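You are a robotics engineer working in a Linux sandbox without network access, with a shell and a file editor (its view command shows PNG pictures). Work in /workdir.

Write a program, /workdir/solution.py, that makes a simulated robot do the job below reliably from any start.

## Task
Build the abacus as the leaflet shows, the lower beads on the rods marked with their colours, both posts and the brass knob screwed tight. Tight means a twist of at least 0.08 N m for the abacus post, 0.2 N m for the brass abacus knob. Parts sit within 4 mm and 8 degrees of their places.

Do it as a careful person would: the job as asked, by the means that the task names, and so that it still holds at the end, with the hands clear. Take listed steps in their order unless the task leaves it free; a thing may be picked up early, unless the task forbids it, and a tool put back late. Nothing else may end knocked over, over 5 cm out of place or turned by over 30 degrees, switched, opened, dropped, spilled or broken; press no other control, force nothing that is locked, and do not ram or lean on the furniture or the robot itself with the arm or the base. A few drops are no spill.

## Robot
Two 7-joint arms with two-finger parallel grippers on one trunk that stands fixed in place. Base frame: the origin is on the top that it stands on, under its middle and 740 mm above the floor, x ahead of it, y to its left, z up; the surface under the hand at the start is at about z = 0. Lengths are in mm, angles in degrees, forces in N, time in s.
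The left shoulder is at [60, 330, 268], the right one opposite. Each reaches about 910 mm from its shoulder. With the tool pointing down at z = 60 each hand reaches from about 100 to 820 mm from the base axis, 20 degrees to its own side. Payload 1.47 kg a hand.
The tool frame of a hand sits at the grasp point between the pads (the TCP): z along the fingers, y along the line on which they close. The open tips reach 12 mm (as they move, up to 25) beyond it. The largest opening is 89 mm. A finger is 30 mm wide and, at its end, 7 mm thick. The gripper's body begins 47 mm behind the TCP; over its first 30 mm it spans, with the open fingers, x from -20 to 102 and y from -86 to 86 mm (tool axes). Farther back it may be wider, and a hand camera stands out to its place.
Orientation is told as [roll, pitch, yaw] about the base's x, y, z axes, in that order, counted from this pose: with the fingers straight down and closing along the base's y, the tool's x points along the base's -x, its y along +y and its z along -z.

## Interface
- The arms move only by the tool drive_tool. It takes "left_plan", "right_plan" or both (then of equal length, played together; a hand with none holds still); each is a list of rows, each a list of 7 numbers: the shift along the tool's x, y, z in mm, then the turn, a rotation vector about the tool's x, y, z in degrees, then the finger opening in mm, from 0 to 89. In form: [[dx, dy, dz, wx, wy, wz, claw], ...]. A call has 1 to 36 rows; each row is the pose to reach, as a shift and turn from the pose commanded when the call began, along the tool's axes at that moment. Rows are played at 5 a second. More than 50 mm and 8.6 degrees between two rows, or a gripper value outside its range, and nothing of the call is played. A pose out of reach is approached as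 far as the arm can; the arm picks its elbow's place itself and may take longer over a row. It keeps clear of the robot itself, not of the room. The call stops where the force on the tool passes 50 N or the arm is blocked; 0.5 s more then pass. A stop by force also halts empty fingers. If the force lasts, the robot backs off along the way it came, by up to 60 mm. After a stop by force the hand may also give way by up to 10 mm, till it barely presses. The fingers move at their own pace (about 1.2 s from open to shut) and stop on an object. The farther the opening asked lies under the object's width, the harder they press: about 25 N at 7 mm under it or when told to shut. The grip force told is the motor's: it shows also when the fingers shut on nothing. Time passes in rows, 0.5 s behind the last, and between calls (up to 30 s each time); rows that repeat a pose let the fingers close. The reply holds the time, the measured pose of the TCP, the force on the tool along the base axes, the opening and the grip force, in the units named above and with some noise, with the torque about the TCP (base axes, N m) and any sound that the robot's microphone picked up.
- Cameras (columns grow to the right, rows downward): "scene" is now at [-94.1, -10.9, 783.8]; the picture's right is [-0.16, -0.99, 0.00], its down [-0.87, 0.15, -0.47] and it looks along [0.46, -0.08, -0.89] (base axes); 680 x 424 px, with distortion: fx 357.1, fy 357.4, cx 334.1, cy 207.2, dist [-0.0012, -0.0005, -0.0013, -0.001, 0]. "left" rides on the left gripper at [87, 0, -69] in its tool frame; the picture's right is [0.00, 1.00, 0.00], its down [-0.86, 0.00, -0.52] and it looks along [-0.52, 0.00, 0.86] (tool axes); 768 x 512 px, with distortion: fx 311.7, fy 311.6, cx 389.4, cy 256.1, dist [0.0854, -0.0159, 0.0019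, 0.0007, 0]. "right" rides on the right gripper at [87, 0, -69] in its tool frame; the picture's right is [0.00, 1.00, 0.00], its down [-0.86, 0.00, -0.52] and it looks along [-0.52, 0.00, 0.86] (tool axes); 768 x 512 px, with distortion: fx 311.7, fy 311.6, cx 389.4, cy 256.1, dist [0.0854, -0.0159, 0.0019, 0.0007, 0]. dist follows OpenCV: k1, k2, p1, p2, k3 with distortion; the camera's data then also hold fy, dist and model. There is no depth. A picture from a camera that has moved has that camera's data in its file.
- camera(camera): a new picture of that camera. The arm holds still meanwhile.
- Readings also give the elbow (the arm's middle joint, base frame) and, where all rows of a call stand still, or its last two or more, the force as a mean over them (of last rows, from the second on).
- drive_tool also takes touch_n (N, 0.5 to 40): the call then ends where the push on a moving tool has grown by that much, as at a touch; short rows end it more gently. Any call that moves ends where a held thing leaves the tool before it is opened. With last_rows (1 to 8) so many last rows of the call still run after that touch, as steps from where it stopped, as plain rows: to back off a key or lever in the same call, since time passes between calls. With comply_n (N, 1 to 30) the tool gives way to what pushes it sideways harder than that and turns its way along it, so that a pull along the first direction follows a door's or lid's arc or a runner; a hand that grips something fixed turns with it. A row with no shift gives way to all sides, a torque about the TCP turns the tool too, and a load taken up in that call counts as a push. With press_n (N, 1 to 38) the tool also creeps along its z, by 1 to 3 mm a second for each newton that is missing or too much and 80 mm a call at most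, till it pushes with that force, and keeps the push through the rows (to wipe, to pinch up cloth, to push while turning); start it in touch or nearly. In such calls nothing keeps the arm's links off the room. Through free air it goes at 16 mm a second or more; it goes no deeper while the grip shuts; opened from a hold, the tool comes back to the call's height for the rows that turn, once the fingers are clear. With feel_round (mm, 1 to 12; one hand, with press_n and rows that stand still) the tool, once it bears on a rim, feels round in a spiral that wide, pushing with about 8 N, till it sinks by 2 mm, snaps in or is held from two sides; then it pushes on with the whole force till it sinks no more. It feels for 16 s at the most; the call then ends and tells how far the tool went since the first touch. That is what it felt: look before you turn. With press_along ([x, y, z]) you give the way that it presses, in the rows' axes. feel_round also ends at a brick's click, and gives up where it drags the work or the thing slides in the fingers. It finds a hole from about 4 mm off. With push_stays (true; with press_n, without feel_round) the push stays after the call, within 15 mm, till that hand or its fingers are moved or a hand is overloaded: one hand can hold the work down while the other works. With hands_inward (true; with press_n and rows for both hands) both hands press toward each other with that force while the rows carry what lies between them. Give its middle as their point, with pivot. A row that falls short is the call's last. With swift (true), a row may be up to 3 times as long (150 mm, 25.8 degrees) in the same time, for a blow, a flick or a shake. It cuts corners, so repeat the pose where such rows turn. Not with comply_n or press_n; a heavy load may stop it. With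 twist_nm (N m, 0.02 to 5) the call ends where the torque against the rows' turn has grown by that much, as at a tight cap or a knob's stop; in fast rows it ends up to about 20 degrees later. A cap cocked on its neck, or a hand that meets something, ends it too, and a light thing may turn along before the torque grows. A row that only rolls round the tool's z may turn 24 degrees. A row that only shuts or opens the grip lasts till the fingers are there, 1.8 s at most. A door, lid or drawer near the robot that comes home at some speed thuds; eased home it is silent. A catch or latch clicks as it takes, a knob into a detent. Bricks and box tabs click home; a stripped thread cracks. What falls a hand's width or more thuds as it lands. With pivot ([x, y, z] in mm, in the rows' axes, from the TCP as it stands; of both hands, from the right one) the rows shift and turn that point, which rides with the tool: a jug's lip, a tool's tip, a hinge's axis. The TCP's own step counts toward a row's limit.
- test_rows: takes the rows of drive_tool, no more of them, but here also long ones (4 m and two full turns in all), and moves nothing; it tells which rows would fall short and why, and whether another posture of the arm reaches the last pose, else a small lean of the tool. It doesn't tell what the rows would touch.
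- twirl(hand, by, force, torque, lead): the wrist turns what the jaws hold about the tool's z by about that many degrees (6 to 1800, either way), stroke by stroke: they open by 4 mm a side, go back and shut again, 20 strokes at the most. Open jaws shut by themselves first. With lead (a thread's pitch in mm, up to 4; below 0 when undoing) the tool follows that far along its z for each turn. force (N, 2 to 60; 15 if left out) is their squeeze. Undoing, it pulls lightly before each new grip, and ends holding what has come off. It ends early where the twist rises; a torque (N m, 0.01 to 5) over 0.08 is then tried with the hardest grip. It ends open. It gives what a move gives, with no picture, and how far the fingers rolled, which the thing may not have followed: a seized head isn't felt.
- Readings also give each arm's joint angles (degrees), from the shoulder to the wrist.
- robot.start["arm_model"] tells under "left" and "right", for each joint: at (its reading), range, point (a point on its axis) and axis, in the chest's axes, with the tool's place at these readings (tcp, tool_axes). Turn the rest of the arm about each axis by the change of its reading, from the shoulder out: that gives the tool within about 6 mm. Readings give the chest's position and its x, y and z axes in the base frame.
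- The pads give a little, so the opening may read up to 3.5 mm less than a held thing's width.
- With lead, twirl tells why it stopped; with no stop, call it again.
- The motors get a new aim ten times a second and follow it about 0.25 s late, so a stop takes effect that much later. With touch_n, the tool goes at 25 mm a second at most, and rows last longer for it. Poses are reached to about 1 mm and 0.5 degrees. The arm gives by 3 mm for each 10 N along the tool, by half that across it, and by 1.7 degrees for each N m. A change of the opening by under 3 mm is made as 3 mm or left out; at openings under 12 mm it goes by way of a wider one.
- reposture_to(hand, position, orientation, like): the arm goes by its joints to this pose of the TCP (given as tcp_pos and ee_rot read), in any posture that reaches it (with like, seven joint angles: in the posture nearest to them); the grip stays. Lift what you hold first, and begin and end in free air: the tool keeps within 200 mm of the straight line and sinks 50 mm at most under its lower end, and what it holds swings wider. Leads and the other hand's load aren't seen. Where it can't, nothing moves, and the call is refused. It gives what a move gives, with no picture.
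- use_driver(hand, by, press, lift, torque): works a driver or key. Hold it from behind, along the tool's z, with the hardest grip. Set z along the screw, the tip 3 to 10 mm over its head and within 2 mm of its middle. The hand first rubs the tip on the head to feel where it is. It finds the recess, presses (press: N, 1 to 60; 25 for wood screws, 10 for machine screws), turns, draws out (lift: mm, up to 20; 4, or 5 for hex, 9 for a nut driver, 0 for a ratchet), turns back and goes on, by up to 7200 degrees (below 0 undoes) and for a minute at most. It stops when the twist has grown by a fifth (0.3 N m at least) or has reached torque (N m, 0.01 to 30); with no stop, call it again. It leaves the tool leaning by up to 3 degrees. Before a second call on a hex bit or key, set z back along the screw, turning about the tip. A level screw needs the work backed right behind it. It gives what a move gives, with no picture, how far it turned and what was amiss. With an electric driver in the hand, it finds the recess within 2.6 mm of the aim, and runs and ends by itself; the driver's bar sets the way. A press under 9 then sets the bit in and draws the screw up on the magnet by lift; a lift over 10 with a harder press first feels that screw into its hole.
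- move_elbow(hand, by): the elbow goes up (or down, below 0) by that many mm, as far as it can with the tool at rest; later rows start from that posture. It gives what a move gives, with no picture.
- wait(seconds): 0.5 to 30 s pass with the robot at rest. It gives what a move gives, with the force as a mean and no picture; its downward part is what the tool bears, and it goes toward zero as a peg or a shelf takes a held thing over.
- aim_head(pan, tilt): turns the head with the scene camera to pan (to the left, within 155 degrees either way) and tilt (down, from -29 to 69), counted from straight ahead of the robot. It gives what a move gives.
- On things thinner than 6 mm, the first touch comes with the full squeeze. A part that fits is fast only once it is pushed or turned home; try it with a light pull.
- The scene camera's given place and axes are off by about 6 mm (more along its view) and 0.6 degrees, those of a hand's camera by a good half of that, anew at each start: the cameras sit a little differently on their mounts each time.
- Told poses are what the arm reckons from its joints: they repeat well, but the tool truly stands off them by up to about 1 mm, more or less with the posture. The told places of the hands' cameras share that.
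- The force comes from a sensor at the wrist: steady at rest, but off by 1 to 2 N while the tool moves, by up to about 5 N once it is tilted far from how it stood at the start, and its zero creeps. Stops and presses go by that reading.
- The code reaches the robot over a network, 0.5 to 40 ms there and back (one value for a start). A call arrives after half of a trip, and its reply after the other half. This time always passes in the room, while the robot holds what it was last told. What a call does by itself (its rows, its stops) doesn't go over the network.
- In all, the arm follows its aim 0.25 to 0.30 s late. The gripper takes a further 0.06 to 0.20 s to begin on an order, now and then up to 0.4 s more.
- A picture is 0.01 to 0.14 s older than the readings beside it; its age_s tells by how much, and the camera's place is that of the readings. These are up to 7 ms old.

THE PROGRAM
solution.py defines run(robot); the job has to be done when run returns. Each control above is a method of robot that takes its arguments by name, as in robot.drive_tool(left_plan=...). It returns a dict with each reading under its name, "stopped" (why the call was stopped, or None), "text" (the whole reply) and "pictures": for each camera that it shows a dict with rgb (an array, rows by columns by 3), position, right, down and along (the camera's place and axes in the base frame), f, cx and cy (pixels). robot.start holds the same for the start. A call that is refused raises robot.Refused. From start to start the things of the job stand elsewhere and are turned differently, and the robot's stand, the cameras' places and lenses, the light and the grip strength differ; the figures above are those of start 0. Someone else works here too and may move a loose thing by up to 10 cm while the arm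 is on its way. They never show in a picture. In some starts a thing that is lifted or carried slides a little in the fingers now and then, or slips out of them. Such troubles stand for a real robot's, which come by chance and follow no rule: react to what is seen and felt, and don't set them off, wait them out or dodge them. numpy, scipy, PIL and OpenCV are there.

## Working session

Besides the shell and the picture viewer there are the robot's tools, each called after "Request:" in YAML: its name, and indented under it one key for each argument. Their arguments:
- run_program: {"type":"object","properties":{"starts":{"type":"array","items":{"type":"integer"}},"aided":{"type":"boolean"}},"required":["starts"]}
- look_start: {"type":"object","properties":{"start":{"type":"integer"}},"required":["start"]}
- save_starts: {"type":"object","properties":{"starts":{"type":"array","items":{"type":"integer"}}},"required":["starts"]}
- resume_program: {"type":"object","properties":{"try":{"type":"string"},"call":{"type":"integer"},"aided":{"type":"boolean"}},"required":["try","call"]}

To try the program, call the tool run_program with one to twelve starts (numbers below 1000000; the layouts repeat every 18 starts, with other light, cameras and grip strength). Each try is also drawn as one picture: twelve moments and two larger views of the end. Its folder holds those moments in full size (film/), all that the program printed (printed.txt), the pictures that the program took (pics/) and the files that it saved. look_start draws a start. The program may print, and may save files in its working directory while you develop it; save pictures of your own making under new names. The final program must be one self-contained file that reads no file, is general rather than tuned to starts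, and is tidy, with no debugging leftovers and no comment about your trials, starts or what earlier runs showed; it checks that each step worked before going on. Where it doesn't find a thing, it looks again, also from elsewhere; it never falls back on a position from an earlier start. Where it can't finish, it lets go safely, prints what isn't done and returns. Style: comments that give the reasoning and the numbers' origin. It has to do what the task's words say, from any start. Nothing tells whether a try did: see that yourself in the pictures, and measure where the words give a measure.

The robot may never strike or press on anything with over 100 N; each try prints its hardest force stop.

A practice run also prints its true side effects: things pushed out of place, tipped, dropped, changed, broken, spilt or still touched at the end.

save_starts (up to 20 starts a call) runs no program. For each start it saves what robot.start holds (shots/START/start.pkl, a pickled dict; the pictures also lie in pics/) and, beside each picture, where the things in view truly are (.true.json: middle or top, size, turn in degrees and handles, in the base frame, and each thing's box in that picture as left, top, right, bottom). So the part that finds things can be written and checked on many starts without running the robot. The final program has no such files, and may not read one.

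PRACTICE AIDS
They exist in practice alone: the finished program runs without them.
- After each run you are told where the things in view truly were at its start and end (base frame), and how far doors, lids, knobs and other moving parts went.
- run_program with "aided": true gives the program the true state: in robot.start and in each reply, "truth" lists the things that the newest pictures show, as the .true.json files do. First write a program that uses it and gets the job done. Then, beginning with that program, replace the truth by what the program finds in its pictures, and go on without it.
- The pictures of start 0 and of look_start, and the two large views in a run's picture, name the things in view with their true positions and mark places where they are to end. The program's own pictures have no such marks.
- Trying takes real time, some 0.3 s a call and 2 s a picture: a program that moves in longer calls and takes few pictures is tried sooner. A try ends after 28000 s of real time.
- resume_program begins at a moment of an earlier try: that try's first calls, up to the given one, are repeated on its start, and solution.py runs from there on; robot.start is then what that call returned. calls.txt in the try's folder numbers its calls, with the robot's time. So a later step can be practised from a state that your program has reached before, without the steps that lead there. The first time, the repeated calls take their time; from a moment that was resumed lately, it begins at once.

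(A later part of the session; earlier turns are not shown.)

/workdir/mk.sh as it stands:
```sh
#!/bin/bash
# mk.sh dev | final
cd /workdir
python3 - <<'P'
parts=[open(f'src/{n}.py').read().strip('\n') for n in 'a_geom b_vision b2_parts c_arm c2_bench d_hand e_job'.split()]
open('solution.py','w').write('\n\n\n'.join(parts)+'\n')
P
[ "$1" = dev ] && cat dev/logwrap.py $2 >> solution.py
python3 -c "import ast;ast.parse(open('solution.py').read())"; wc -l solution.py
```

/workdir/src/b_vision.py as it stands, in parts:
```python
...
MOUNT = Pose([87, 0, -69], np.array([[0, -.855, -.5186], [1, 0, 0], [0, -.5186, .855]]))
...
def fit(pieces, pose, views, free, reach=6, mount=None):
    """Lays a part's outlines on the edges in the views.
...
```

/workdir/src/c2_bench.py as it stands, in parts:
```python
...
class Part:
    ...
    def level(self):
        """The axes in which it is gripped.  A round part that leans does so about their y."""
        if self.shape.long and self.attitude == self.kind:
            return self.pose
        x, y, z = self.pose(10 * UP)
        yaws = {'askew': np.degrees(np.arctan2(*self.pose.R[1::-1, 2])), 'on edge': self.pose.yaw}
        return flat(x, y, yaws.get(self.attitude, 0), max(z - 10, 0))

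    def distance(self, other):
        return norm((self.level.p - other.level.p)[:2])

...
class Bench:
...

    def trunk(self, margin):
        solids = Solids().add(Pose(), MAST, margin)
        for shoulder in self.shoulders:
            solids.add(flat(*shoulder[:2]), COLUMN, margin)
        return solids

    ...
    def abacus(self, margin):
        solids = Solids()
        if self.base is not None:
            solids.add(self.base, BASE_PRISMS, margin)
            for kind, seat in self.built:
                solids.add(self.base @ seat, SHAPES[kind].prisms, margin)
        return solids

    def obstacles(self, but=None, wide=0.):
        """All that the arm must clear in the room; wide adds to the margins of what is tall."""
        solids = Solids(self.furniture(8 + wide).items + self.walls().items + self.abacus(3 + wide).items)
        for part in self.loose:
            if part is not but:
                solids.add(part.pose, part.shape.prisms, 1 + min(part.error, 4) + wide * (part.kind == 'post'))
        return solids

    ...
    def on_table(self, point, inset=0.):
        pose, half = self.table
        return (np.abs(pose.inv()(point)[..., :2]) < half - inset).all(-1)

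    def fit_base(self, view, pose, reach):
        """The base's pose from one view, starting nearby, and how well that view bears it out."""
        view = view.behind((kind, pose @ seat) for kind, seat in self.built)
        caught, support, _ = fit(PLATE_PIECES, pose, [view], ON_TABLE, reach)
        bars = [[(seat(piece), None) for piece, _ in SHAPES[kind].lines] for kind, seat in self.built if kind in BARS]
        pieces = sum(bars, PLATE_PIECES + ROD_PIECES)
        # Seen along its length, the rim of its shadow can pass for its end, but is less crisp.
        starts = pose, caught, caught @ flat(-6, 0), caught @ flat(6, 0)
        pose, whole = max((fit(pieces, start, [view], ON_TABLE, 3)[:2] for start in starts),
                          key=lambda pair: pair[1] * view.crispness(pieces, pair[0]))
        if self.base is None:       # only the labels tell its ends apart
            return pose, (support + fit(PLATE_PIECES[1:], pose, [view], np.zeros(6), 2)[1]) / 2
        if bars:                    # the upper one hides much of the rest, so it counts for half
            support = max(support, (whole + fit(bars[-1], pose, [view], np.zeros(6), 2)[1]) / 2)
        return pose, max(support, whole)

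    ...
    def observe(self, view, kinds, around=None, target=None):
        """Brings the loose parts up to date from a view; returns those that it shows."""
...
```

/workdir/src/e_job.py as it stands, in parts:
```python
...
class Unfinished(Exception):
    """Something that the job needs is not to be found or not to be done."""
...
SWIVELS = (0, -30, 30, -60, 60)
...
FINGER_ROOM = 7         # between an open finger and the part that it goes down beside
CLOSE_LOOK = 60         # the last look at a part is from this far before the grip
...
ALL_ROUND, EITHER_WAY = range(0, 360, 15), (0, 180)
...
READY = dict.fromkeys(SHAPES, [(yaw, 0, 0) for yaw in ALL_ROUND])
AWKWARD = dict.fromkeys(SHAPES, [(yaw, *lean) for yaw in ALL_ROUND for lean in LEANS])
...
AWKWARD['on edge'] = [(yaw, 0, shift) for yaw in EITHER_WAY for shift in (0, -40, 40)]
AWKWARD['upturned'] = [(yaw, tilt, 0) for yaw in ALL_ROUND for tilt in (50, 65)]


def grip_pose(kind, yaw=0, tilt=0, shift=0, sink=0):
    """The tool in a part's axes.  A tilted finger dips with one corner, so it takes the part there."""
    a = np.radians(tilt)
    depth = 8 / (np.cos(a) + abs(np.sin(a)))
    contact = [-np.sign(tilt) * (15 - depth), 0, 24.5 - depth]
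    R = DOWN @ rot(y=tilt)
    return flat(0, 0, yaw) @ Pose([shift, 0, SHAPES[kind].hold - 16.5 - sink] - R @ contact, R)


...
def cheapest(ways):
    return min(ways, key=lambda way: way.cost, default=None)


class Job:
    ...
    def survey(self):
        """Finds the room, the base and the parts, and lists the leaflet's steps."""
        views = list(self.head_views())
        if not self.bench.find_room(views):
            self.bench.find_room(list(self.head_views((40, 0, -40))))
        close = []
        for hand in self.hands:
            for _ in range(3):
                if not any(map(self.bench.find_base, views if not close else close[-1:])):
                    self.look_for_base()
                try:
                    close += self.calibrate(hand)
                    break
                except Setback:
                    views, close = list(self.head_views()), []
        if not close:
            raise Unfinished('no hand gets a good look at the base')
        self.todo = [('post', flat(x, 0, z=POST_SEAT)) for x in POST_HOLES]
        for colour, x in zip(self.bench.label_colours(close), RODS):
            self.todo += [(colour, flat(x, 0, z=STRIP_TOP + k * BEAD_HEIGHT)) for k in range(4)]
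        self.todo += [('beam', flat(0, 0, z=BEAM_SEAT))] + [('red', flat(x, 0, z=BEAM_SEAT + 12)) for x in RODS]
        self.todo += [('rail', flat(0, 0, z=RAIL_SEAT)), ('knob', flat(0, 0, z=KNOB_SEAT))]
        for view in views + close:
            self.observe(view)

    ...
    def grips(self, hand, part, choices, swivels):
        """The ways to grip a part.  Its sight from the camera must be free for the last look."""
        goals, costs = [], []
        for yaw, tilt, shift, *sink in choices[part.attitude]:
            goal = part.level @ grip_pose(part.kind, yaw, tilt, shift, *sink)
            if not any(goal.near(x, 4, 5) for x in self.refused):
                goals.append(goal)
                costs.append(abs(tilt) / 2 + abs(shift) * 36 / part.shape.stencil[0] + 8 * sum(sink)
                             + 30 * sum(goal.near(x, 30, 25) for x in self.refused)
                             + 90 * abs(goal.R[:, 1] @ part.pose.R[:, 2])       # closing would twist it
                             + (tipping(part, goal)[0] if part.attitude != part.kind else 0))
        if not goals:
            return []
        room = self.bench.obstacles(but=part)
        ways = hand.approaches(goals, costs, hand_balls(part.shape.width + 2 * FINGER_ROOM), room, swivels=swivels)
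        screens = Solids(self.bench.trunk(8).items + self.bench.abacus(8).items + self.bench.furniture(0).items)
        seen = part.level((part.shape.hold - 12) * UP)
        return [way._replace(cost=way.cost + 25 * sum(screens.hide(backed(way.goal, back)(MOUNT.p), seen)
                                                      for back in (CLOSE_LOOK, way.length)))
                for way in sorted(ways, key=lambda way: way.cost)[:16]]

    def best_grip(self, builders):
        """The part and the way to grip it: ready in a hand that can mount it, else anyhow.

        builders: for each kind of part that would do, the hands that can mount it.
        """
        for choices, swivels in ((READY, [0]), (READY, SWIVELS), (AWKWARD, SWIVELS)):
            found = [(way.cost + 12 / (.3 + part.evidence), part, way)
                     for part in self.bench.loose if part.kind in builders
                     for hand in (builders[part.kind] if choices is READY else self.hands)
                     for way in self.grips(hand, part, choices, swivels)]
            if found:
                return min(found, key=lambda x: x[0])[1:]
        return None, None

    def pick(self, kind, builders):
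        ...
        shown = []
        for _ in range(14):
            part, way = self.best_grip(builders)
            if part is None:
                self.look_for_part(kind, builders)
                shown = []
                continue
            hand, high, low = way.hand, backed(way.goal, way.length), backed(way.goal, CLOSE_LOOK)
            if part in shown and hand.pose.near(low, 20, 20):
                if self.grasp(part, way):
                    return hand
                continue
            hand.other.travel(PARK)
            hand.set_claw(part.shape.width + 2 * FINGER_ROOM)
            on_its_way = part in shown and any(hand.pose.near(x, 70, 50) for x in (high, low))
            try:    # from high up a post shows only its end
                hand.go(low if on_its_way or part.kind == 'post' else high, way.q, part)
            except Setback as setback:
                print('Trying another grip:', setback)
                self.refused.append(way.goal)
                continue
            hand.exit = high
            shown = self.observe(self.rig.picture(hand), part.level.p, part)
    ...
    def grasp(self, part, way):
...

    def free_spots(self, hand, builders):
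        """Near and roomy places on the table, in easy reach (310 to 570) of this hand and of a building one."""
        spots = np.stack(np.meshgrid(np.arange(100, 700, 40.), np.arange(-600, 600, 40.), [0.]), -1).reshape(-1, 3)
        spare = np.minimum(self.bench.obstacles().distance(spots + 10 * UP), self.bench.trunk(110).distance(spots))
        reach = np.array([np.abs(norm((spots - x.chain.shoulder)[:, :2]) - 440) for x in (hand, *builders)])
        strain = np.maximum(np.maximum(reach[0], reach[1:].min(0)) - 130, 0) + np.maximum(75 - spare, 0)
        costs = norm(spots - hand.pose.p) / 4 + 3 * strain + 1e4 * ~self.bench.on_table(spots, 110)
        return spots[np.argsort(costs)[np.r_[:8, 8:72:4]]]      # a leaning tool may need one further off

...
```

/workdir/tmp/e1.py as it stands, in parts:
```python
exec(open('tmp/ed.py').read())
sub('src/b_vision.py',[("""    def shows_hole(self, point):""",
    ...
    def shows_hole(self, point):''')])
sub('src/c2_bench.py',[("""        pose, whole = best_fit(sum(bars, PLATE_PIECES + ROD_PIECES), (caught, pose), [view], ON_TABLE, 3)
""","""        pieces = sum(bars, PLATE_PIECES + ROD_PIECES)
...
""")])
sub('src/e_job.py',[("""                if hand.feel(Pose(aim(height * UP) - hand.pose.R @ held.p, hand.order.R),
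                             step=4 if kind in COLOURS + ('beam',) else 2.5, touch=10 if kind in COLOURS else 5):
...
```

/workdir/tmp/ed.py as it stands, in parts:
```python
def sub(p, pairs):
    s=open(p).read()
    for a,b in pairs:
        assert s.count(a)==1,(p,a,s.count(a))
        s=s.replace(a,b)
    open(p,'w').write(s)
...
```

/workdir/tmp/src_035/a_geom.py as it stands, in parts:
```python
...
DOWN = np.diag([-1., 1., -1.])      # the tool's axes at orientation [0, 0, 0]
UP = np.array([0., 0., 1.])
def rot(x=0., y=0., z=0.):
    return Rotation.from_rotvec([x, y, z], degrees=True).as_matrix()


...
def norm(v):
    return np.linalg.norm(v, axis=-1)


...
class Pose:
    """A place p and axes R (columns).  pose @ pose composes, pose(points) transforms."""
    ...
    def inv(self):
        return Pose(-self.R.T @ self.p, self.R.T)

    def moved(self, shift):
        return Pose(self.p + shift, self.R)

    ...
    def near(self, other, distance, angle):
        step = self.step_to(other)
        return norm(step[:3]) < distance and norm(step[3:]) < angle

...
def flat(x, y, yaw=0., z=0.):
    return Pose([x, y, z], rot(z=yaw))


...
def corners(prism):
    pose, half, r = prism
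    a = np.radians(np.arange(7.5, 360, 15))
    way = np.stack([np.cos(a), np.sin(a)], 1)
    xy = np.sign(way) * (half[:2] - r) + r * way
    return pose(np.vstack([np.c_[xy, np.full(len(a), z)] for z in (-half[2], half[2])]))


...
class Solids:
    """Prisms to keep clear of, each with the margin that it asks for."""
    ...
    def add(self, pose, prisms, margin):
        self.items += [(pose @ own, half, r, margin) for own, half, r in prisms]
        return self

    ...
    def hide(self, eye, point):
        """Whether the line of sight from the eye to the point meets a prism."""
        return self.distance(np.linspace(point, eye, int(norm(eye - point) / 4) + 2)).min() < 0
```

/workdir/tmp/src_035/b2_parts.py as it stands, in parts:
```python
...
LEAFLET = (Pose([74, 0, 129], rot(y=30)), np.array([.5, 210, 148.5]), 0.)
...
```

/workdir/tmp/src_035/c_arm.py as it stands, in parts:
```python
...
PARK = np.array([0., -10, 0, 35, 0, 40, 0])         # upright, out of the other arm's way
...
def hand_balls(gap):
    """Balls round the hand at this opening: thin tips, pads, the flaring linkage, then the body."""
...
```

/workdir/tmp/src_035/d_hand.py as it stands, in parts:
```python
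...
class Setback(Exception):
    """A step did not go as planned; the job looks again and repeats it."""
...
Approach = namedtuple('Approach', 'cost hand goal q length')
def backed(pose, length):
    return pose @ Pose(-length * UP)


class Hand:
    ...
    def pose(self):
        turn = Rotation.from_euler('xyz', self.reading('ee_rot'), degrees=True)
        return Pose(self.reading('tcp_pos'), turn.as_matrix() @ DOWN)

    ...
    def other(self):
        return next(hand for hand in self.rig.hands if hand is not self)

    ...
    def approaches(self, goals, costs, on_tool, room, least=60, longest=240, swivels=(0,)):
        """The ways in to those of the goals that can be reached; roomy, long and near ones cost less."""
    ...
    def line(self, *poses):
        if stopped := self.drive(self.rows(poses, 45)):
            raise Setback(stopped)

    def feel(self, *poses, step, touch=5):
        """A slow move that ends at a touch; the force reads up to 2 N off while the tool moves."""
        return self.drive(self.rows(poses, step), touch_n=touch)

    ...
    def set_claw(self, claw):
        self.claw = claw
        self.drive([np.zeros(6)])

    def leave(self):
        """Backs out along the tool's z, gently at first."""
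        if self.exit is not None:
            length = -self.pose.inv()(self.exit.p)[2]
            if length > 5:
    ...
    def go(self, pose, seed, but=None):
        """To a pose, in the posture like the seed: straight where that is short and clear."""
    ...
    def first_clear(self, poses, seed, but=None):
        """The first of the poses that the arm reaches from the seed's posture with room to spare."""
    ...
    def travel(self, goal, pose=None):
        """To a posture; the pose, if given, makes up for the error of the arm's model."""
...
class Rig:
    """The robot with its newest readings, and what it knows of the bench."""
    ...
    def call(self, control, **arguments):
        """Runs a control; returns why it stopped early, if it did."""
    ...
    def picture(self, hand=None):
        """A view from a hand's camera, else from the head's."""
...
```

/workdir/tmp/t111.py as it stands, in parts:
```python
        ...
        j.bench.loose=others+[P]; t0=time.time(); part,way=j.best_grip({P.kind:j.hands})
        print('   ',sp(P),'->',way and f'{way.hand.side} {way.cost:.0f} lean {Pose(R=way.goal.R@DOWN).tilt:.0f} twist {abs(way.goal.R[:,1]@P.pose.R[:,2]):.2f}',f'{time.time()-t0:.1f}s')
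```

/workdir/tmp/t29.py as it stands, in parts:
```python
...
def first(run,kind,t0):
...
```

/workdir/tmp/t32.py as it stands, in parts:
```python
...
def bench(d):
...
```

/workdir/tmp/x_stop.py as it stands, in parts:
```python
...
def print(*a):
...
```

```bash
cd /workdir && cat > tmp/e2.py <<'P'
exec(open('tmp/ed.py').read())
sub('src/c2_bench.py',[("""    def trunk(self, margin):""",'''    def refine_leaflet(self, views):
        """The head's camera places it only to about 15."""
        for reach in (14, 6) if self.leaflet else ():
            self.leaflet = fit([(corners(LEAFLET), 'white')], self.leaflet, views, [20, 20, 0, 0, 0, 2], reach)[0]

    def trunk(self, margin):'''),
("""    def fit_base(self, view, pose, reach):""",'''    def ways_out(self, part):
        """Shifts of 60 over the table for a cornered part, the roomiest first."""
        shifts = np.array([60 * rot(z=angle)[0] for angle in range(0, 360, 15)])
        paths = part.level(10 * UP) + shifts[:, None] * np.linspace(.1, 1, 10)[:, None]
        room = Solids(self.obstacles(but=part).items + self.trunk(0).items).distance(paths).clip(max=45).mean(1)
        return [shifts[k] for k in np.argsort(-room)[:8] if self.on_table(paths[k, -1], 40)]

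    def fit_base(self, view, pose, reach):''')])
sub('src/e_job.py',[("""AWKWARD['upturned'] = [(yaw, tilt, 0) for yaw in ALL_ROUND for tilt in (50, 65)]
""","""AWKWARD['upturned'] = [(yaw, tilt, 0) for yaw in ALL_ROUND for tilt in (50, 65)]
# Where no grip is clear, the shut finger tips may still get just above a part, to drag it into the open.
ON_TOP = dict.fromkeys(READY, [(yaw, tilt, 0, -30) for yaw in ALL_ROUND for tilt in (0, -15, -26, 20, 35, 50)])
ON_TOP['post'] = []
"""),
("""        self.todo = [('post', flat""","""        self.bench.refine_leaflet(close)
        self.todo = [('post', flat"""),
("""        room = self.bench.obstacles(but=part)
        ways = hand.approaches(goals, costs, hand_balls(part.shape.width + 2 * FINGER_ROOM), room, swivels=swivels)
""","""        claw = 0 if choices is ON_TOP else part.shape.width + 2 * FINGER_ROOM
        ways = hand.approaches(goals, costs, hand_balls(claw), self.bench.obstacles(but=part), swivels=swivels)
"""),
("""        return [way._replace(cost=way.cost + 25 * sum(screens.hide(backed(way.goal, back)(MOUNT.p), seen)
                                                      for back in (CLOSE_LOOK, way.length)))
                for way in sorted(ways, key=lambda way: way.cost)[:16]]
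""","""        return [Grip(way.cost + 25 * sum(screens.hide(backed(way.goal, back)(MOUNT.p), seen)
                                         for back in (CLOSE_LOOK, way.length)), *way[1:], claw)
                for way in sorted(ways, key=lambda way: way.cost)[:16]]
"""),
("""(READY, SWIVELS), (AWKWARD, SWIVELS)):""","""(READY, SWIVELS), (AWKWARD, SWIVELS), (ON_TOP, SWIVELS)):"""),
("""            if part in shown and hand.pose.near(low, 20, 20):
                if self.grasp(part, way):
                    return hand
                continue
            hand.other.travel(PARK)
            hand.set_claw(part.shape.width + 2 * FINGER_ROOM)
""","""            if hand.claw != way.claw:
                hand.set_claw(way.claw)
            if part in shown and hand.pose.near(low, 20, 20):
                if not way.claw:
                    shown = self.drag(part, way)
                elif self.grasp(part, way):
                    return hand
                continue
            hand.other.travel(PARK)
"""),
("""    def free_spots(self, hand, builders):""",'''    def drag(self, part, way):
        """Rests the shut finger tips on a cornered part and slides it out; returns the parts that show then."""
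        hand = way.hand
        self.refused.append(way.goal)
        end = hand.first_clear([way.goal.moved(shift) for shift in self.bench.ways_out(part)], hand.q, part)
        if end and hand.feel(way.goal, way.goal.moved(-22 * UP), step=3) and hand.pose.near(way.goal, 22, 3):
            start = hand.pose.p
            hand.feel(hand.order.moved(end.p - way.goal.p), step=4, touch=15)
            part.pose = part.pose.moved((hand.pose.p - start) * [1, 1, 0])
        hand.exit = backed(hand.order, CLOSE_LOOK + 20)
        hand.leave()
        return self.observe(self.rig.picture(hand), part.level.p, part)

    def free_spots(self, hand, builders):'''),
("""def grip_pose(kind""","""Grip = namedtuple('Grip', Approach._fields + ('claw',))


def grip_pose(kind"""),
])
s=open('src/e_job.py').read().replace("ON_TOP['post'] = []\n\n\nGrip =","ON_TOP['post'] = []\nGrip ="); open('src/e_job.py','w').write(s)
P
python3 tmp/e2.py; sed -n 28,56p src/e_job.py; sed -i "s/way and f'{way.hand.side}/way and f'claw {way.claw} out {j.bench.ways_out(P)[0][:2].round()} {way.hand.side}/" tmp/t111.py; python3 tmp/t111.py
```

```text
                         key=lambda shift: np.hypot(shift[0], 1.8 * shift[1]))[:15])

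SWIVELS = (0, -30, 30, -60, 60)
ABOVE_RODS = 228
FINGER_ROOM = 7         # between an open finger and the part that it goes down beside
CLOSE_LOOK = 60         # the last look at a part is from this far before the grip

# Grips as the tool's yaw, its tilt, its shift along the pads and how far it sinks.  From a ready one the part
# can be mounted.  An awkward one, for a part close to something tall, only serves to bring it to a better place.
ALL_ROUND, EITHER_WAY = range(0, 360, 15), (0, 180)
LEANS = [(0, 0), (-15, 0), (-26, 0), (-32, -6), (-32, -11), (20, 0), (35, 0), (50, 0), (50, 5), (65, 0),
         (65, 6), (-26, -17, 3), (-20, -19, 2)]     # these three reach a bead that lies against the mounted ones
READY = dict.fromkeys(SHAPES, [(yaw, 0, 0) for yaw in ALL_ROUND])
AWKWARD = dict.fromkeys(SHAPES, [(yaw, *lean) for yaw in ALL_ROUND for lean in LEANS])
READY.update(dict.fromkeys(BARS, [(yaw, 0, 0) for yaw in EITHER_WAY]))
AWKWARD.update(dict.fromkeys(BARS, list(itertools.product(EITHER_WAY, (0, -26, 35, 50), (0, -40, 40, -75, 75)))))
AWKWARD['post'] = READY['post']
READY['fallen'] = [(0, 50, 0)]      # once the post is upright, the tool leans by the other 40 degrees
AWKWARD['fallen'] = list(itertools.product(EITHER_WAY, (0, -15, -26, 20, 35, 50), (0, -25, 25, -50, 50, -65, 65)))
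READY['askew'] = READY['upturned'] = READY['on edge'] = []
AWKWARD['askew'] = [(yaw + off, *lean) for yaw in EITHER_WAY for off in range(-45, 46, 15) for lean in LEANS]
AWKWARD['on edge'] = [(yaw, 0, shift) for yaw in EITHER_WAY for shift in (0, -40, 40)]
AWKWARD['upturned'] = [(yaw, tilt, 0) for yaw in ALL_ROUND for tilt in (50, 65)]
# Where no grip is clear, the shut finger tips may still get just above a part, to drag it into the open.
ON_TOP = dict.fromkeys(READY, [(yaw, tilt, 0, -30) for yaw in ALL_ROUND for tilt in (0, -15, -26, 20, 35, 50)])
ON_TOP['post'] = []
Grip = namedtuple('Grip', Approach._fields + ('claw',))


('22', 'red', 218, (565, -158))
    red askew t71 dir75 [ 565. -158.    8.] ev7.97 err1.9 -> claw 0 out [-60.  -0.] right -207 lean 0 twist 0.00 1.8s
    red askew t74 dir58 [ 566. -157.    8.] ev22.14 err2.4 -> claw 50 out [-60.  -0.] left 163 lean 32 twist 0.68 1.0s
('23', 'green', 89, (274, -62))
('27', 'blue', 210, (576, 336))
    blue blue t0 dir0 [576. 336.   0.] ev31.76 err2.1 -> claw 0 out [-42. -42.] left -222 lean 0 twist 0.00 2.2s
    blue blue t0 dir0 [576. 335.   0.] ev20.53 err2.1 -> claw 0 out [-42. -42.] left -222 lean 0 twist 0.00 2.0s
    blue blue t0 dir0 [575. 336.   0.] ev32.67 err2.1 -> claw 0 out [-42. -42.] left -223 lean 0 twist 0.00 2.0s
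    blue blue t0 dir0 [575. 336.   0.] ev21.44 err2.1 -> claw 0 out [-42. -42.] left -223 lean 0 twist 0.00 2.1s
('29', 'red', 150, (30, -261))
    red askew t89 dir125 [  30. -259.    8.] ev1.39 err1.9 -> None 1.0s
    red askew t91 dir-41 [  30. -254.    8.] ev0.65 err14.8 -> claw 50 out [-16.  58.] right 148 lean 26 twist 0.26 0.6s
('30', 'green', 95, (569, -72))
    green green t0 dir0 [569. -72.   0.] ev18.75 err2.3 -> claw 0 out [-42. -42.] left -236 lean 0 twist 0.00 2.2s
    green green t0 dir0 [569. -72.   0.] ev9.43 err2.3 -> claw 0 out [-42. -42.] left -236 lean 0 twist 0.00 2.2s
    green green t0 dir0 [569. -72.   0.] ev0.86 err1.8 -> claw 0 out [-42. -42.] left -236 lean 0 twist 0.00 2.3s
    green green t0 dir0 [569. -72.   0.] ev17.92 err2.6 -> claw 0 out [-42. -42.] left -236 lean 0 twist 0.00 2.3s
('30', 'red', 207, (580, 14))
    red askew t23 dir173 [580.  14.   3.] ev20.19 err2.2 -> claw 0 out [-60.  -0.] right -191 lean 0 twist 0.00 1.7s
    red askew t23 dir174 [580.  14.   3.] ev21.12 err2.2 -> claw 0 out [-60.  -0.] right -191 lean 0 twist 0.00 1.7s
    red askew t23 dir174 [581.  14.   3.] ev10.50 err2.2 -> claw 0 out [-60.  -0.] right -190 lean 0 twist 0.00 1.6s
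    red askew t25 dir169 [579.  14.   3.] ev18.69 err2.9 -> claw 0 out [-60.  -0.] right -192 lean 0 twist 0.00 1.6s
('31', 'blue', 189, (133, 287))
    blue askew t123 dir30 [126. 287.   8.] ev6.92 err1.8 -> None 1.0s
('31', 'blue', 189, (309, -232))
    blue askew t33 dir88 [ 309. -232.    3.] ev24.21 err2.5 -> claw 0 out [ 58. -16.] left -210 lean 0 twist 0.00 2.0s
    blue askew t32 dir85 [ 309. -232.    3.] ev17.60 err1.7 -> claw 0 out [ 58. -16.] left -210 lean 0 twist 0.00 2.0s
    blue askew t31 dir86 [ 310. -232.    3.] ev40.40 err1.7 -> claw 0 out [ 58. -16.] left -210 lean 0 twist 0.00 2.0s
    blue askew t31 dir87 [ 309. -232.    3.] ev25.62 err1.2 -> claw 0 out [ 58. -16.] left -210 lean 0 twist 0.00 2.1s
```

```bash
cd /workdir && cat > tmp/x_corner.py <<'P'

# dev only: beads are let go in corners, to exercise the drag
_S={'done':set(),'force':None}
_survey=Job.survey
def _survey2(self):
    _survey(self); t=self.todo; self.todo=[t[2],t[6],t[10],t[3],t[7],t[11],t[4],t[8]]
Job.survey=_survey2
_aim=Job.aim
def _aim2(self,hand,kind,seat):
    rng=_S.setdefault('rng',np.random.default_rng(int(abs(self.bench.base.p[0]*100)))); n=len(self.bench.built)
    if n in _S['done']: return _aim(self,hand,kind,seat)
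    _S['done'].add(n); b=self.bench; mode='leaflet' if n%2==0 else 'open'
    if mode=='leaflet':
        spots=[b.leaflet([-rng.uniform(16,23),y,0]) for y in rng.uniform(-190,190,12)]
        room=Solids(b.abacus(0).items); [room.add(x.pose,x.shape.prisms,0) for x in b.loose]
        spots=sorted([s for s in spots if room.distance((s+10*UP)[None])[0]>19],key=lambda s:room.distance((s+10*UP)[None])[0])[:6]
        goals=[flat(*s[:2],yaw,z)@hand.held.pose.inv() for s in spots for z in(22,35) for yaw in(0,180)]
    else:
        spots=self.free_spots(hand,[hand])[:4]
        goals=[Pose(s+70*UP,rot(z=yaw)@rot(y=lean))@hand.held.pose.inv() for s in spots for yaw in range(0,360,90) for lean in(rng.choice([-25,45,55,60]),)]
    way=cheapest(hand.approaches(goals,np.arange(len(goals))*2.,hand_balls(46),b.obstacles(),swivels=SWIVELS)) if goals else None
    if way is None: print('no dev spot',mode); return _aim(self,hand,kind,seat)
    high=backed(way.goal,way.length); hand.go(high,way.q); hand.exit=high; hand.line(way.goal)
    hand.set_claw(46); self.rig.call('wait',seconds=1); hand.set_claw(0)
    _S['force']=mode=='open'; _S['at']=way.goal.p
    raise Setback(f'DEV DROP {kind} {n} {mode} {way.goal.p.round()}')
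Job.aim=_aim2
_grips=Job.grips
def _grips2(self,hand,part,choices,swivels):
    if 'at' in _S:
        near=[x for x in self.bench.loose if x.kind==part.kind]
        if min(near,key=lambda x:norm((x.level.p-_S['at'])[:2])) is not part and norm((min(near,key=lambda x:norm((x.level.p-_S['at'])[:2])).level.p-_S['at'])[:2])<150: return []
    if _S['force'] and choices is not ON_TOP: return []
    return _grips(self,hand,part,choices,swivels)
Job.grips=_grips2
_drag=Job.drag
def _drag2(self,part,way):
    a=(part.attitude,round(part.pose.tilt),part.level.p.round().tolist()); _S['force']=False
    r=_drag(self,part,way)
    print('drag',*a,'lean',round(Pose(R=way.goal.R@DOWN).tilt),'->',part in r,round(part.pose.tilt),part.level.p.round().tolist(),'pic',_N[0]); return r
Job.drag=_drag2
_mount=Job.mount
def _mount2(self,kind,seat,afresh):
    try: _mount(self,kind,seat,afresh); _S.pop('at',None); _S['force']=False
    except Unfinished as e:
        print('FAIL',e,'pic',_N[0]); raise
Job.mount=_mount2
_call3=Rig.call
def _call4(self,control,**kw):
    if self.readings['clock']>1100 and not _S.get('end'): _S['end']=1; raise Unfinished('dev time')
    return _call3(self,control,**kw)
Rig.call=_call4
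P
./mk.sh dev tmp/x_corner.py
```

```text
2050 solution.py
```

Request:
run_program:
  starts: [27,30,31,22]
  aided: true

```text
start 27: the program ran to its end; ended at 1114 s after 425 calls; force stops 0; side effects: none; picture: runs/036_start27/film.png
truly, at the start (base frame, mm): toy abacus base middle [456.0, 389.0, 103.0], turned 180.0 degrees; green abacus bead middle [544.0, 211.0, 10.0], turned -62.0 degrees; green abacus bead middle [230.0, 217.0, 10.0], turned -163.0 degrees; green abacus bead middle [327.0, 174.0, 10.0], turned 90.0 degrees; green abacus bead middle [308.0, 513.0, 10.0], turned 116.0 degrees; yellow abacus bead middle [393.0, -231.0, 10.0], turned 169.0 degrees; yellow abacus bead middle [96.0, -57.0, 10.0], turned 31.0 degrees; yellow abacus bead middle [289.0, 70.0, 10.0], turned -68.0 degrees; yellow abacus bead middle [215.0, 294.0, 10.0], turned -127.0 degrees; blue abacus bead middle [525.0, 53.0, 10.0], turned -1.0 degrees; blue abacus bead middle [474.0, 248.0, 10.0], turned 86.0 degrees; blue abacus bead middle [396.0, 201.0, 10.0], turned -9.0 degrees; red abacus bead middle [148.0, 48.0, 10.0], turned -23.0 degrees; red abacus bead middle [418.0, 588.0, 10.0], turned 157.0 degrees; red abacus bead middle [225.0, 557.0, 10.0], turned 144.0 degrees; white abacus beam middle [522.0, 613.0, 6.0], turned 115.0 degrees
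truly, at the end (base frame, mm): toy abacus base middle [456.0, 389.0, 103.0], turned 180.0 degrees; green abacus bead middle [500.0, 389.0, 42.0], turned -31.0 degrees; green abacus bead middle [230.0, 217.0, 10.0], turned -163.0 degrees; green abacus bead middle [327.0, 174.0, 10.0], turned 90.0 degrees; green abacus bead middle [423.0, 41.0, 10.0], turned 169.0 degrees; yellow abacus bead middle [393.0, -231.0, 10.0], turned 169.0 degrees; yellow abacus bead middle [96.0, -57.0, 10.0], turned 31.0 degrees; yellow abacus bead middle [456.0, 389.0, 42.0], turned -180.0 degrees; yellow abacus bead middle [215.0, 294.0, 10.0], turned -127.0 degrees; blue abacus bead middle [525.0, 53.0, 10.0], turned -1.0 degrees; blue abacus bead middle [534.0, 160.0, 10.0], turned 163.0 degrees; blue abacus bead middle [396.0, 201.0, 10.0], turned -9.0 degrees; red abacus bead middle [148.0, 48.0, 10.0], turned -23.0 degrees; red abacus bead middle [418.0, 588.0, 10.0], turned 157.0 degrees; white abacus beam middle [522.0, 613.0, 6.0], turned 115.0 degrees; black abacus rail middle [341.0, -103.0, 7.0], turned -14.0 degrees
96 Trying again: DEV DROP green 0 leaflet [574. 240.  61.]
134 drag green 0 [574.0, 240.0, 0.0] lean 0 -> False 0 [531.0, 283.0, 0.0] pic 16
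159 drag green 0 [572.0, 242.0, 0.0] lean 0 -> False 0 [529.0, 284.0, 0.0] pic 18
194 drag green 0 [572.0, 242.0, 0.0] lean 0 -> False 0 [529.0, 285.0, 0.0] pic 21
231 drag green 0 [570.0, 245.0, 0.0] lean 0 -> False 0 [518.0, 276.0, 0.0] pic 24
257 drag green 0 [566.0, 248.0, 0.0] lean 0 -> False 0 [536.0, 300.0, 0.0] pic 26
264 Trying again: no grip on a green part
308 drag green 0 [565.0, 251.0, 0.0] lean 0 -> False 0 [522.0, 294.0, 0.0] pic 31
346 drag green 0 [564.0, 252.0, 0.0] lean 0 -> False 0 [521.0, 295.0, 0.0] pic 34
397 drag green 0 [560.0, 257.0, 0.0] lean 20 -> False 0 [508.0, 286.0, 0.0] pic 37
437 drag green 0 [560.0, 257.0, 0.0] lean 20 -> False 0 [518.0, 299.0, 0.0] pic 40
460 Trying again: no grip on a green part
504 drag green 0 [560.0, 257.0, 0.0] lean 20 -> False 0 [508.0, 288.0, 0.0] pic 46
624 drag green 0 [561.0, 256.0, 0.0] lean 26 -> False 0 [519.0, 298.0, 0.0] pic 55
644 Trying again: no grip on a green part
717 drag green 0 [560.0, 258.0, 0.0] lean 26 -> True 0 [560.0, 258.0, 0.0] pic 64
766 drag green 0 [560.0, 258.0, 0.0] lean 26 -> False 0 [517.0, 300.0, 0.0] pic 67
894 Trying again: DEV DROP yellow 1 open [282.  80.  85.]
950 drag yellow 0 [249.0, 140.0, 0.0] lean 0 -> False 0 [291.0, 97.0, 0.0] pic 81
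1041 Trying again: DEV DROP blue 2 leaflet [572. 111.  62.]
1108 FAIL dev time pic 92
1108 Stopped: dev time. Not mounted: blue, green, yellow, blue, green, yellow.

start 30: the program ran to its end; ended at 1106 s after 491 calls; force stops 0; side effects: none; picture: runs/036_start30/film.png
truly, at the start (base frame, mm): toy abacus base middle [410.0, -80.0, 103.0], turned -90.0 degrees; green abacus bead middle [535.0, -140.0, 10.0], turned 175.0 degrees; green abacus bead middle [354.0, 202.0, 10.0], turned -17.0 degrees; green abacus bead middle [407.0, -404.0, 10.0], turned 106.0 degrees; green abacus bead middle [177.0, 263.0, 10.0], turned -91.0 degrees; yellow abacus bead middle [295.0, -155.0, 10.0], turned 4.0 degrees; yellow abacus bead middle [205.0, -427.0, 10.0], turned 81.0 degrees; yellow abacus bead middle [218.0, -173.0, 10.0], turned -172.0 degrees; yellow abacus bead middle [545.0, 166.0, 10.0], turned 82.0 degrees; blue abacus bead middle [429.0, 114.0, 10.0], turned 19.0 degrees; blue abacus bead middle [316.0, -310.0, 10.0], turned 63.0 degrees; blue abacus bead middle [170.0, 164.0, 10.0], turned 172.0 degrees; blue abacus bead middle [327.0, 49.0, 10.0], turned 21.0 degrees; red abacus bead middle [447.0, -237.0, 10.0], turned 169.0 degrees; red abacus bead middle [341.0, 292.0, 10.0], turned 41.0 degrees; red abacus bead middle [265.0, 309.0, 10.0], turned 98.0 degrees
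truly, at the end (base frame, mm): toy abacus base middle [410.0, -80.0, 103.0], turned -90.0 degrees; green abacus bead middle [410.0, -36.0, 42.0], turned 69.0 degrees; green abacus bead middle [410.0, -37.0, 62.0], turned -36.0 degrees; green abacus bead middle [407.0, -404.0, 10.0], turned 106.0 degrees; green abacus bead middle [177.0, 263.0, 10.0], turned -91.0 degrees; yellow abacus bead middle [333.0, 158.0, 10.0], turned -134.0 degrees; yellow abacus bead middle [410.0, -80.0, 42.0], turned -73.0 degrees; yellow abacus bead middle [410.0, -80.0, 62.0], turned 80.0 degrees; blue abacus bead middle [410.0, -125.0, 42.0], turned -25.0 degrees; blue abacus bead middle [316.0, -310.0, 10.0], turned 63.0 degrees; blue abacus bead middle [170.0, 164.0, 10.0], turned 172.0 degrees; blue abacus bead middle [410.0, -124.0, 62.0], turned 44.0 degrees; red abacus bead middle [447.0, -237.0, 10.0], turned 169.0 degrees; red abacus bead middle [341.0, 292.0, 10.0], turned 41.0 degrees; red abacus bead middle [265.0, 309.0, 10.0], turned 98.0 degrees; white abacus beam middle [484.0, 11.0, 6.0], turned -93.0 degrees
92 Trying again: DEV DROP green 0 leaflet [575. 120.  61.]
149 Trying again: DEV DROP yellow 1 open [249. -40.  95.]
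196 drag askew 75 [249.0, -38.0, 8.0] lean 0 -> True 79 [248.0, -37.0, 8.0] pic 23
352 Trying again: DEV DROP blue 2 leaflet [572.  97.  62.]
507 Trying again: DEV DROP green 3 open [397. 120.  84.]
552 drag askew 82 [458.0, 64.0, 8.0] lean 15 -> False 82 [473.0, 122.0, 8.0] pic 48
689 Trying again: DEV DROP yellow 4 leaflet [575. 123.  61.]
724 Trying again: the fingers missed the yellow part
778 drag askew 30 [587.0, 135.0, 3.0] lean 50 -> False 30 [526.0, 135.0, 3.0] pic 65
848 drag askew 30 [589.0, 135.0, 3.0] lean 15 -> False 30 [528.0, 135.0, 3.0] pic 71
993 Trying again: DEV DROP blue 5 open [249.  80.  94.]
1044 drag blue 0 [352.0, 106.0, 0.0] lean 0 -> False 0 [403.0, 76.0, 0.0] pic 85
1101 FAIL dev time pic 90
1101 Stopped: dev time. Not mounted: green, yellow.

start 31: the program ran to its end; ended at 1041 s after 428 calls; force stops 0; side effects: none; picture: runs/036_start31/film.png
truly, at the start (base frame, mm): toy abacus base middle [344.0, -90.0, 103.0], turned -80.0 degrees; green abacus bead middle [120.0, -180.0, 10.0], turned 81.0 degrees; green abacus bead middle [42.0, -125.0, 10.0], turned -60.0 degrees; green abacus bead middle [380.0, -302.0, 10.0], turned 179.0 degrees; green abacus bead middle [85.0, 30.0, 10.0], turned 123.0 degrees; yellow abacus bead middle [55.0, -247.0, 10.0], turned 58.0 degrees; yellow abacus bead middle [222.0, 187.0, 10.0], turned 14.0 degrees; blue abacus bead middle [147.0, 135.0, 10.0], turned -14.0 degrees; blue abacus bead middle [219.0, 311.0, 10.0], turned -133.0 degrees; blue abacus bead middle [242.0, -115.0, 10.0], turned -171.0 degrees; red abacus bead middle [170.0, -103.0, 10.0], turned -137.0 degrees; red abacus bead middle [38.0, 133.0, 10.0], turned 126.0 degrees; red abacus bead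 middle [150.0, 62.0, 10.0], turned 153.0 degrees; white abacus beam middle [369.0, 137.0, 6.0], turned 98.0 degrees; black abacus rail middle [287.0, -341.0, 7.0], turned -90.0 degrees; abacus post middle [370.0, -360.0, 94.0], turned -90.0 degrees
truly, at the end (base frame, mm): toy abacus base middle [344.0, -90.0, 103.0], turned -80.0 degrees; green abacus bead middle [120.0, -180.0, 10.0], turned 81.0 degrees; green abacus bead middle [336.0, -47.0, 42.0], turned -51.0 degrees; green abacus bead middle [380.0, -302.0, 10.0], turned 179.0 degrees; green abacus bead middle [85.0, 30.0, 10.0], turned 123.0 degrees; yellow abacus bead middle [55.0, -247.0, 10.0], turned 58.0 degrees; yellow abacus bead middle [344.0, -90.0, 42.0], turned 108.0 degrees; blue abacus bead middle [335.0, 120.0, 10.0], turned 29.0 degrees; blue abacus bead middle [219.0, 311.0, 10.0], turned -133.0 degrees; blue abacus bead middle [242.0, -115.0, 10.0], turned -171.0 degrees; red abacus bead middle [170.0, -103.0, 10.0], turned -137.0 degrees; red abacus bead middle [38.0, 133.0, 10.0], turned 126.0 degrees; red abacus bead middle [150.0, 62.0, 10.0], turned 153.0 degrees; white abacus beam middle [369.0, 140.0, 6.0], turned 97.0 degrees; black abacus rail middle [287.0, -341.0, 7.0], turned -90.0 degrees; abacus post middle [370.0, -360.0, 94.0], turned -90.0 degrees
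92 Trying again: the fingers met something on their way down
132 Trying again: DEV DROP green 0 leaflet [409. -20.  61.]
173 drag green 0 [401.0, -21.0, 0.0] lean 0 -> False 0 [386.0, 37.0, 0.0] pic 21
219 drag green 0 [402.0, -20.0, 0.0] lean 0 -> False 0 [386.0, 38.0, 0.0] pic 24
245 drag green 0 [401.0, -13.0, 0.0] lean 0 -> False 0 [385.0, 46.0, 0.0] pic 26
285 drag green 0 [400.0, -10.0, 0.0] lean 0 -> False 0 [399.0, 51.0, 0.0] pic 29
314 drag green 0 [400.0, -6.0, 0.0] lean 0 -> False 0 [357.0, 37.0, 0.0] pic 31
327 Trying again: no grip on a green part
367 drag green 0 [396.0, -0.0, 0.0] lean 0 -> False 0 [353.0, 43.0, 0.0] pic 36
404 drag green 0 [393.0, 2.0, 0.0] lean 0 -> False 0 [363.0, 54.0, 0.0] pic 39
490 Trying again: DEV DROP yellow 1 open [260. 139.  85.]
528 drag yellow 0 [211.0, 164.0, 0.0] lean 0 -> False 0 [271.0, 165.0, 0.0] pic 51
583 Trying again: DEV DROP blue 2 leaflet [406.  39.  62.]
636 drag askew 29 [405.0, 34.0, 3.0] lean 0 -> False 29 [362.0, 76.0, 3.0] pic 61
681 drag askew 22 [404.0, 35.0, 3.0] lean 0 -> False 22 [343.0, 35.0, 3.0] pic 64
775 Trying again: no grip on a blue part
866 Trying again: the fingers met something on their way down
889 Trying again: the fingers met something on their way down
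915 Trying again: the fingers met something on their way down
939 Trying again: the fingers met something on their way down
967 Trying again: the fingers met something on their way down
999 Trying again: the fingers met something on their way down
1033 Trying again: the fingers met something on their way down
1033 Stopped: the blue part defies every attempt. Not mounted: blue, green, yellow, blue, green, yellow.

start 22: the program ran to its end; ended at 1106 s after 517 calls; force stops 0; side effects: none; picture: runs/036_start22/film.png
truly, at the start (base frame, mm): toy abacus base middle [328.0, -121.0, 103.0], turned -164.0 degrees; green abacus bead middle [353.0, 81.0, 10.0], turned -5.0 degrees; green abacus bead middle [436.0, 63.0, 10.0], turned -40.0 degrees; green abacus bead middle [155.0, -323.0, 10.0], turned 129.0 degrees; green abacus bead middle [56.0, 78.0, 10.0], turned 5.0 degrees; yellow abacus bead middle [157.0, -218.0, 10.0], turned 73.0 degrees; yellow abacus bead middle [507.0, -160.0, 10.0], turned 86.0 degrees; yellow abacus bead middle [628.0, -344.0, 10.0], turned -18.0 degrees; yellow abacus bead middle [191.0, 191.0, 10.0], turned -169.0 degrees; blue abacus bead middle [409.0, -4.0, 10.0], turned -2.0 degrees; blue abacus bead middle [185.0, 50.0, 10.0], turned 28.0 degrees; blue abacus bead middle [495.0, -53.0, 10.0], turned -36.0 degrees; red abacus bead middle [242.0, -249.0, 10.0], turned 4.0 degrees; red abacus bead middle [526.0, 33.0, 10.0], turned 78.0 degrees; red abacus bead middle [373.0, 326.0, 10.0], turned 68.0 degrees; white abacus beam middle [473.0, 208.0, 6.0], turned 16.0 degrees
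truly, at the end (base frame, mm): toy abacus base middle [328.0, -121.0, 103.0], turned -164.0 degrees; green abacus bead middle [370.0, -108.0, 62.0], turned 70.0 degrees; green abacus bead middle [370.0, -109.0, 42.0], turned 79.0 degrees; green abacus bead middle [259.0, 80.0, 10.0], turned 34.0 degrees; yellow abacus bead middle [157.0, -218.0, 10.0], turned 73.0 degrees; yellow abacus bead middle [328.0, -122.0, 42.0], turned -4.0 degrees; yellow abacus bead middle [628.0, -344.0, 10.0], turned -18.0 degrees; yellow abacus bead middle [329.0, -121.0, 62.0], turned 4.0 degrees; blue abacus bead middle [286.0, -133.0, 42.0], turned -111.0 degrees; blue abacus bead middle [185.0, 50.0, 10.0], turned 28.0 degrees; blue abacus bead middle [286.0, -133.0, 62.0], turned 107.0 degrees; red abacus bead middle [242.0, -249.0, 10.0], turned 4.0 degrees; red abacus bead middle [526.0, 33.0, 10.0], turned 78.0 degrees; red abacus bead middle [373.0, 326.0, 10.0], turned 68.0 degrees; white abacus beam middle [473.0, 208.0, 6.0], turned 16.0 degrees; black abacus rail middle [380.0, -382.0, 7.0], turned 82.0 degrees
96 Trying again: DEV DROP green 0 leaflet [ 562. -163.   62.]
158 Trying again: DEV DROP yellow 1 open [ 380. -262.   86.]
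207 drag askew 90 [373.0, -224.0, 8.0] lean 0 -> False 90 [373.0, -224.0, 8.0] pic 24
278 Trying again: DEV DROP blue 2 leaflet [ 561. -125.   61.]
402 Trying again: DEV DROP green 3 open [380.  98.  89.]
458 drag green 0 [368.0, -28.0, 0.0] lean 0 -> False 0 [368.0, 32.0, 0.0] pic 44
552 Trying again: DEV DROP yellow 4 leaflet [ 567. -234.   62.]
630 Trying again: DEV DROP blue 5 open [329.  40.  94.]
832 Trying again: no grip on a blue part
1029 drag askew 91 [394.0, 5.0, 8.0] lean 15 -> False 91 [453.0, 4.0, 8.0] pic 87
1029 Trying again: no grip on a blue part
1100 FAIL dev time pic 94
1100 Stopped: dev time. Not mounted: green, yellow.
```

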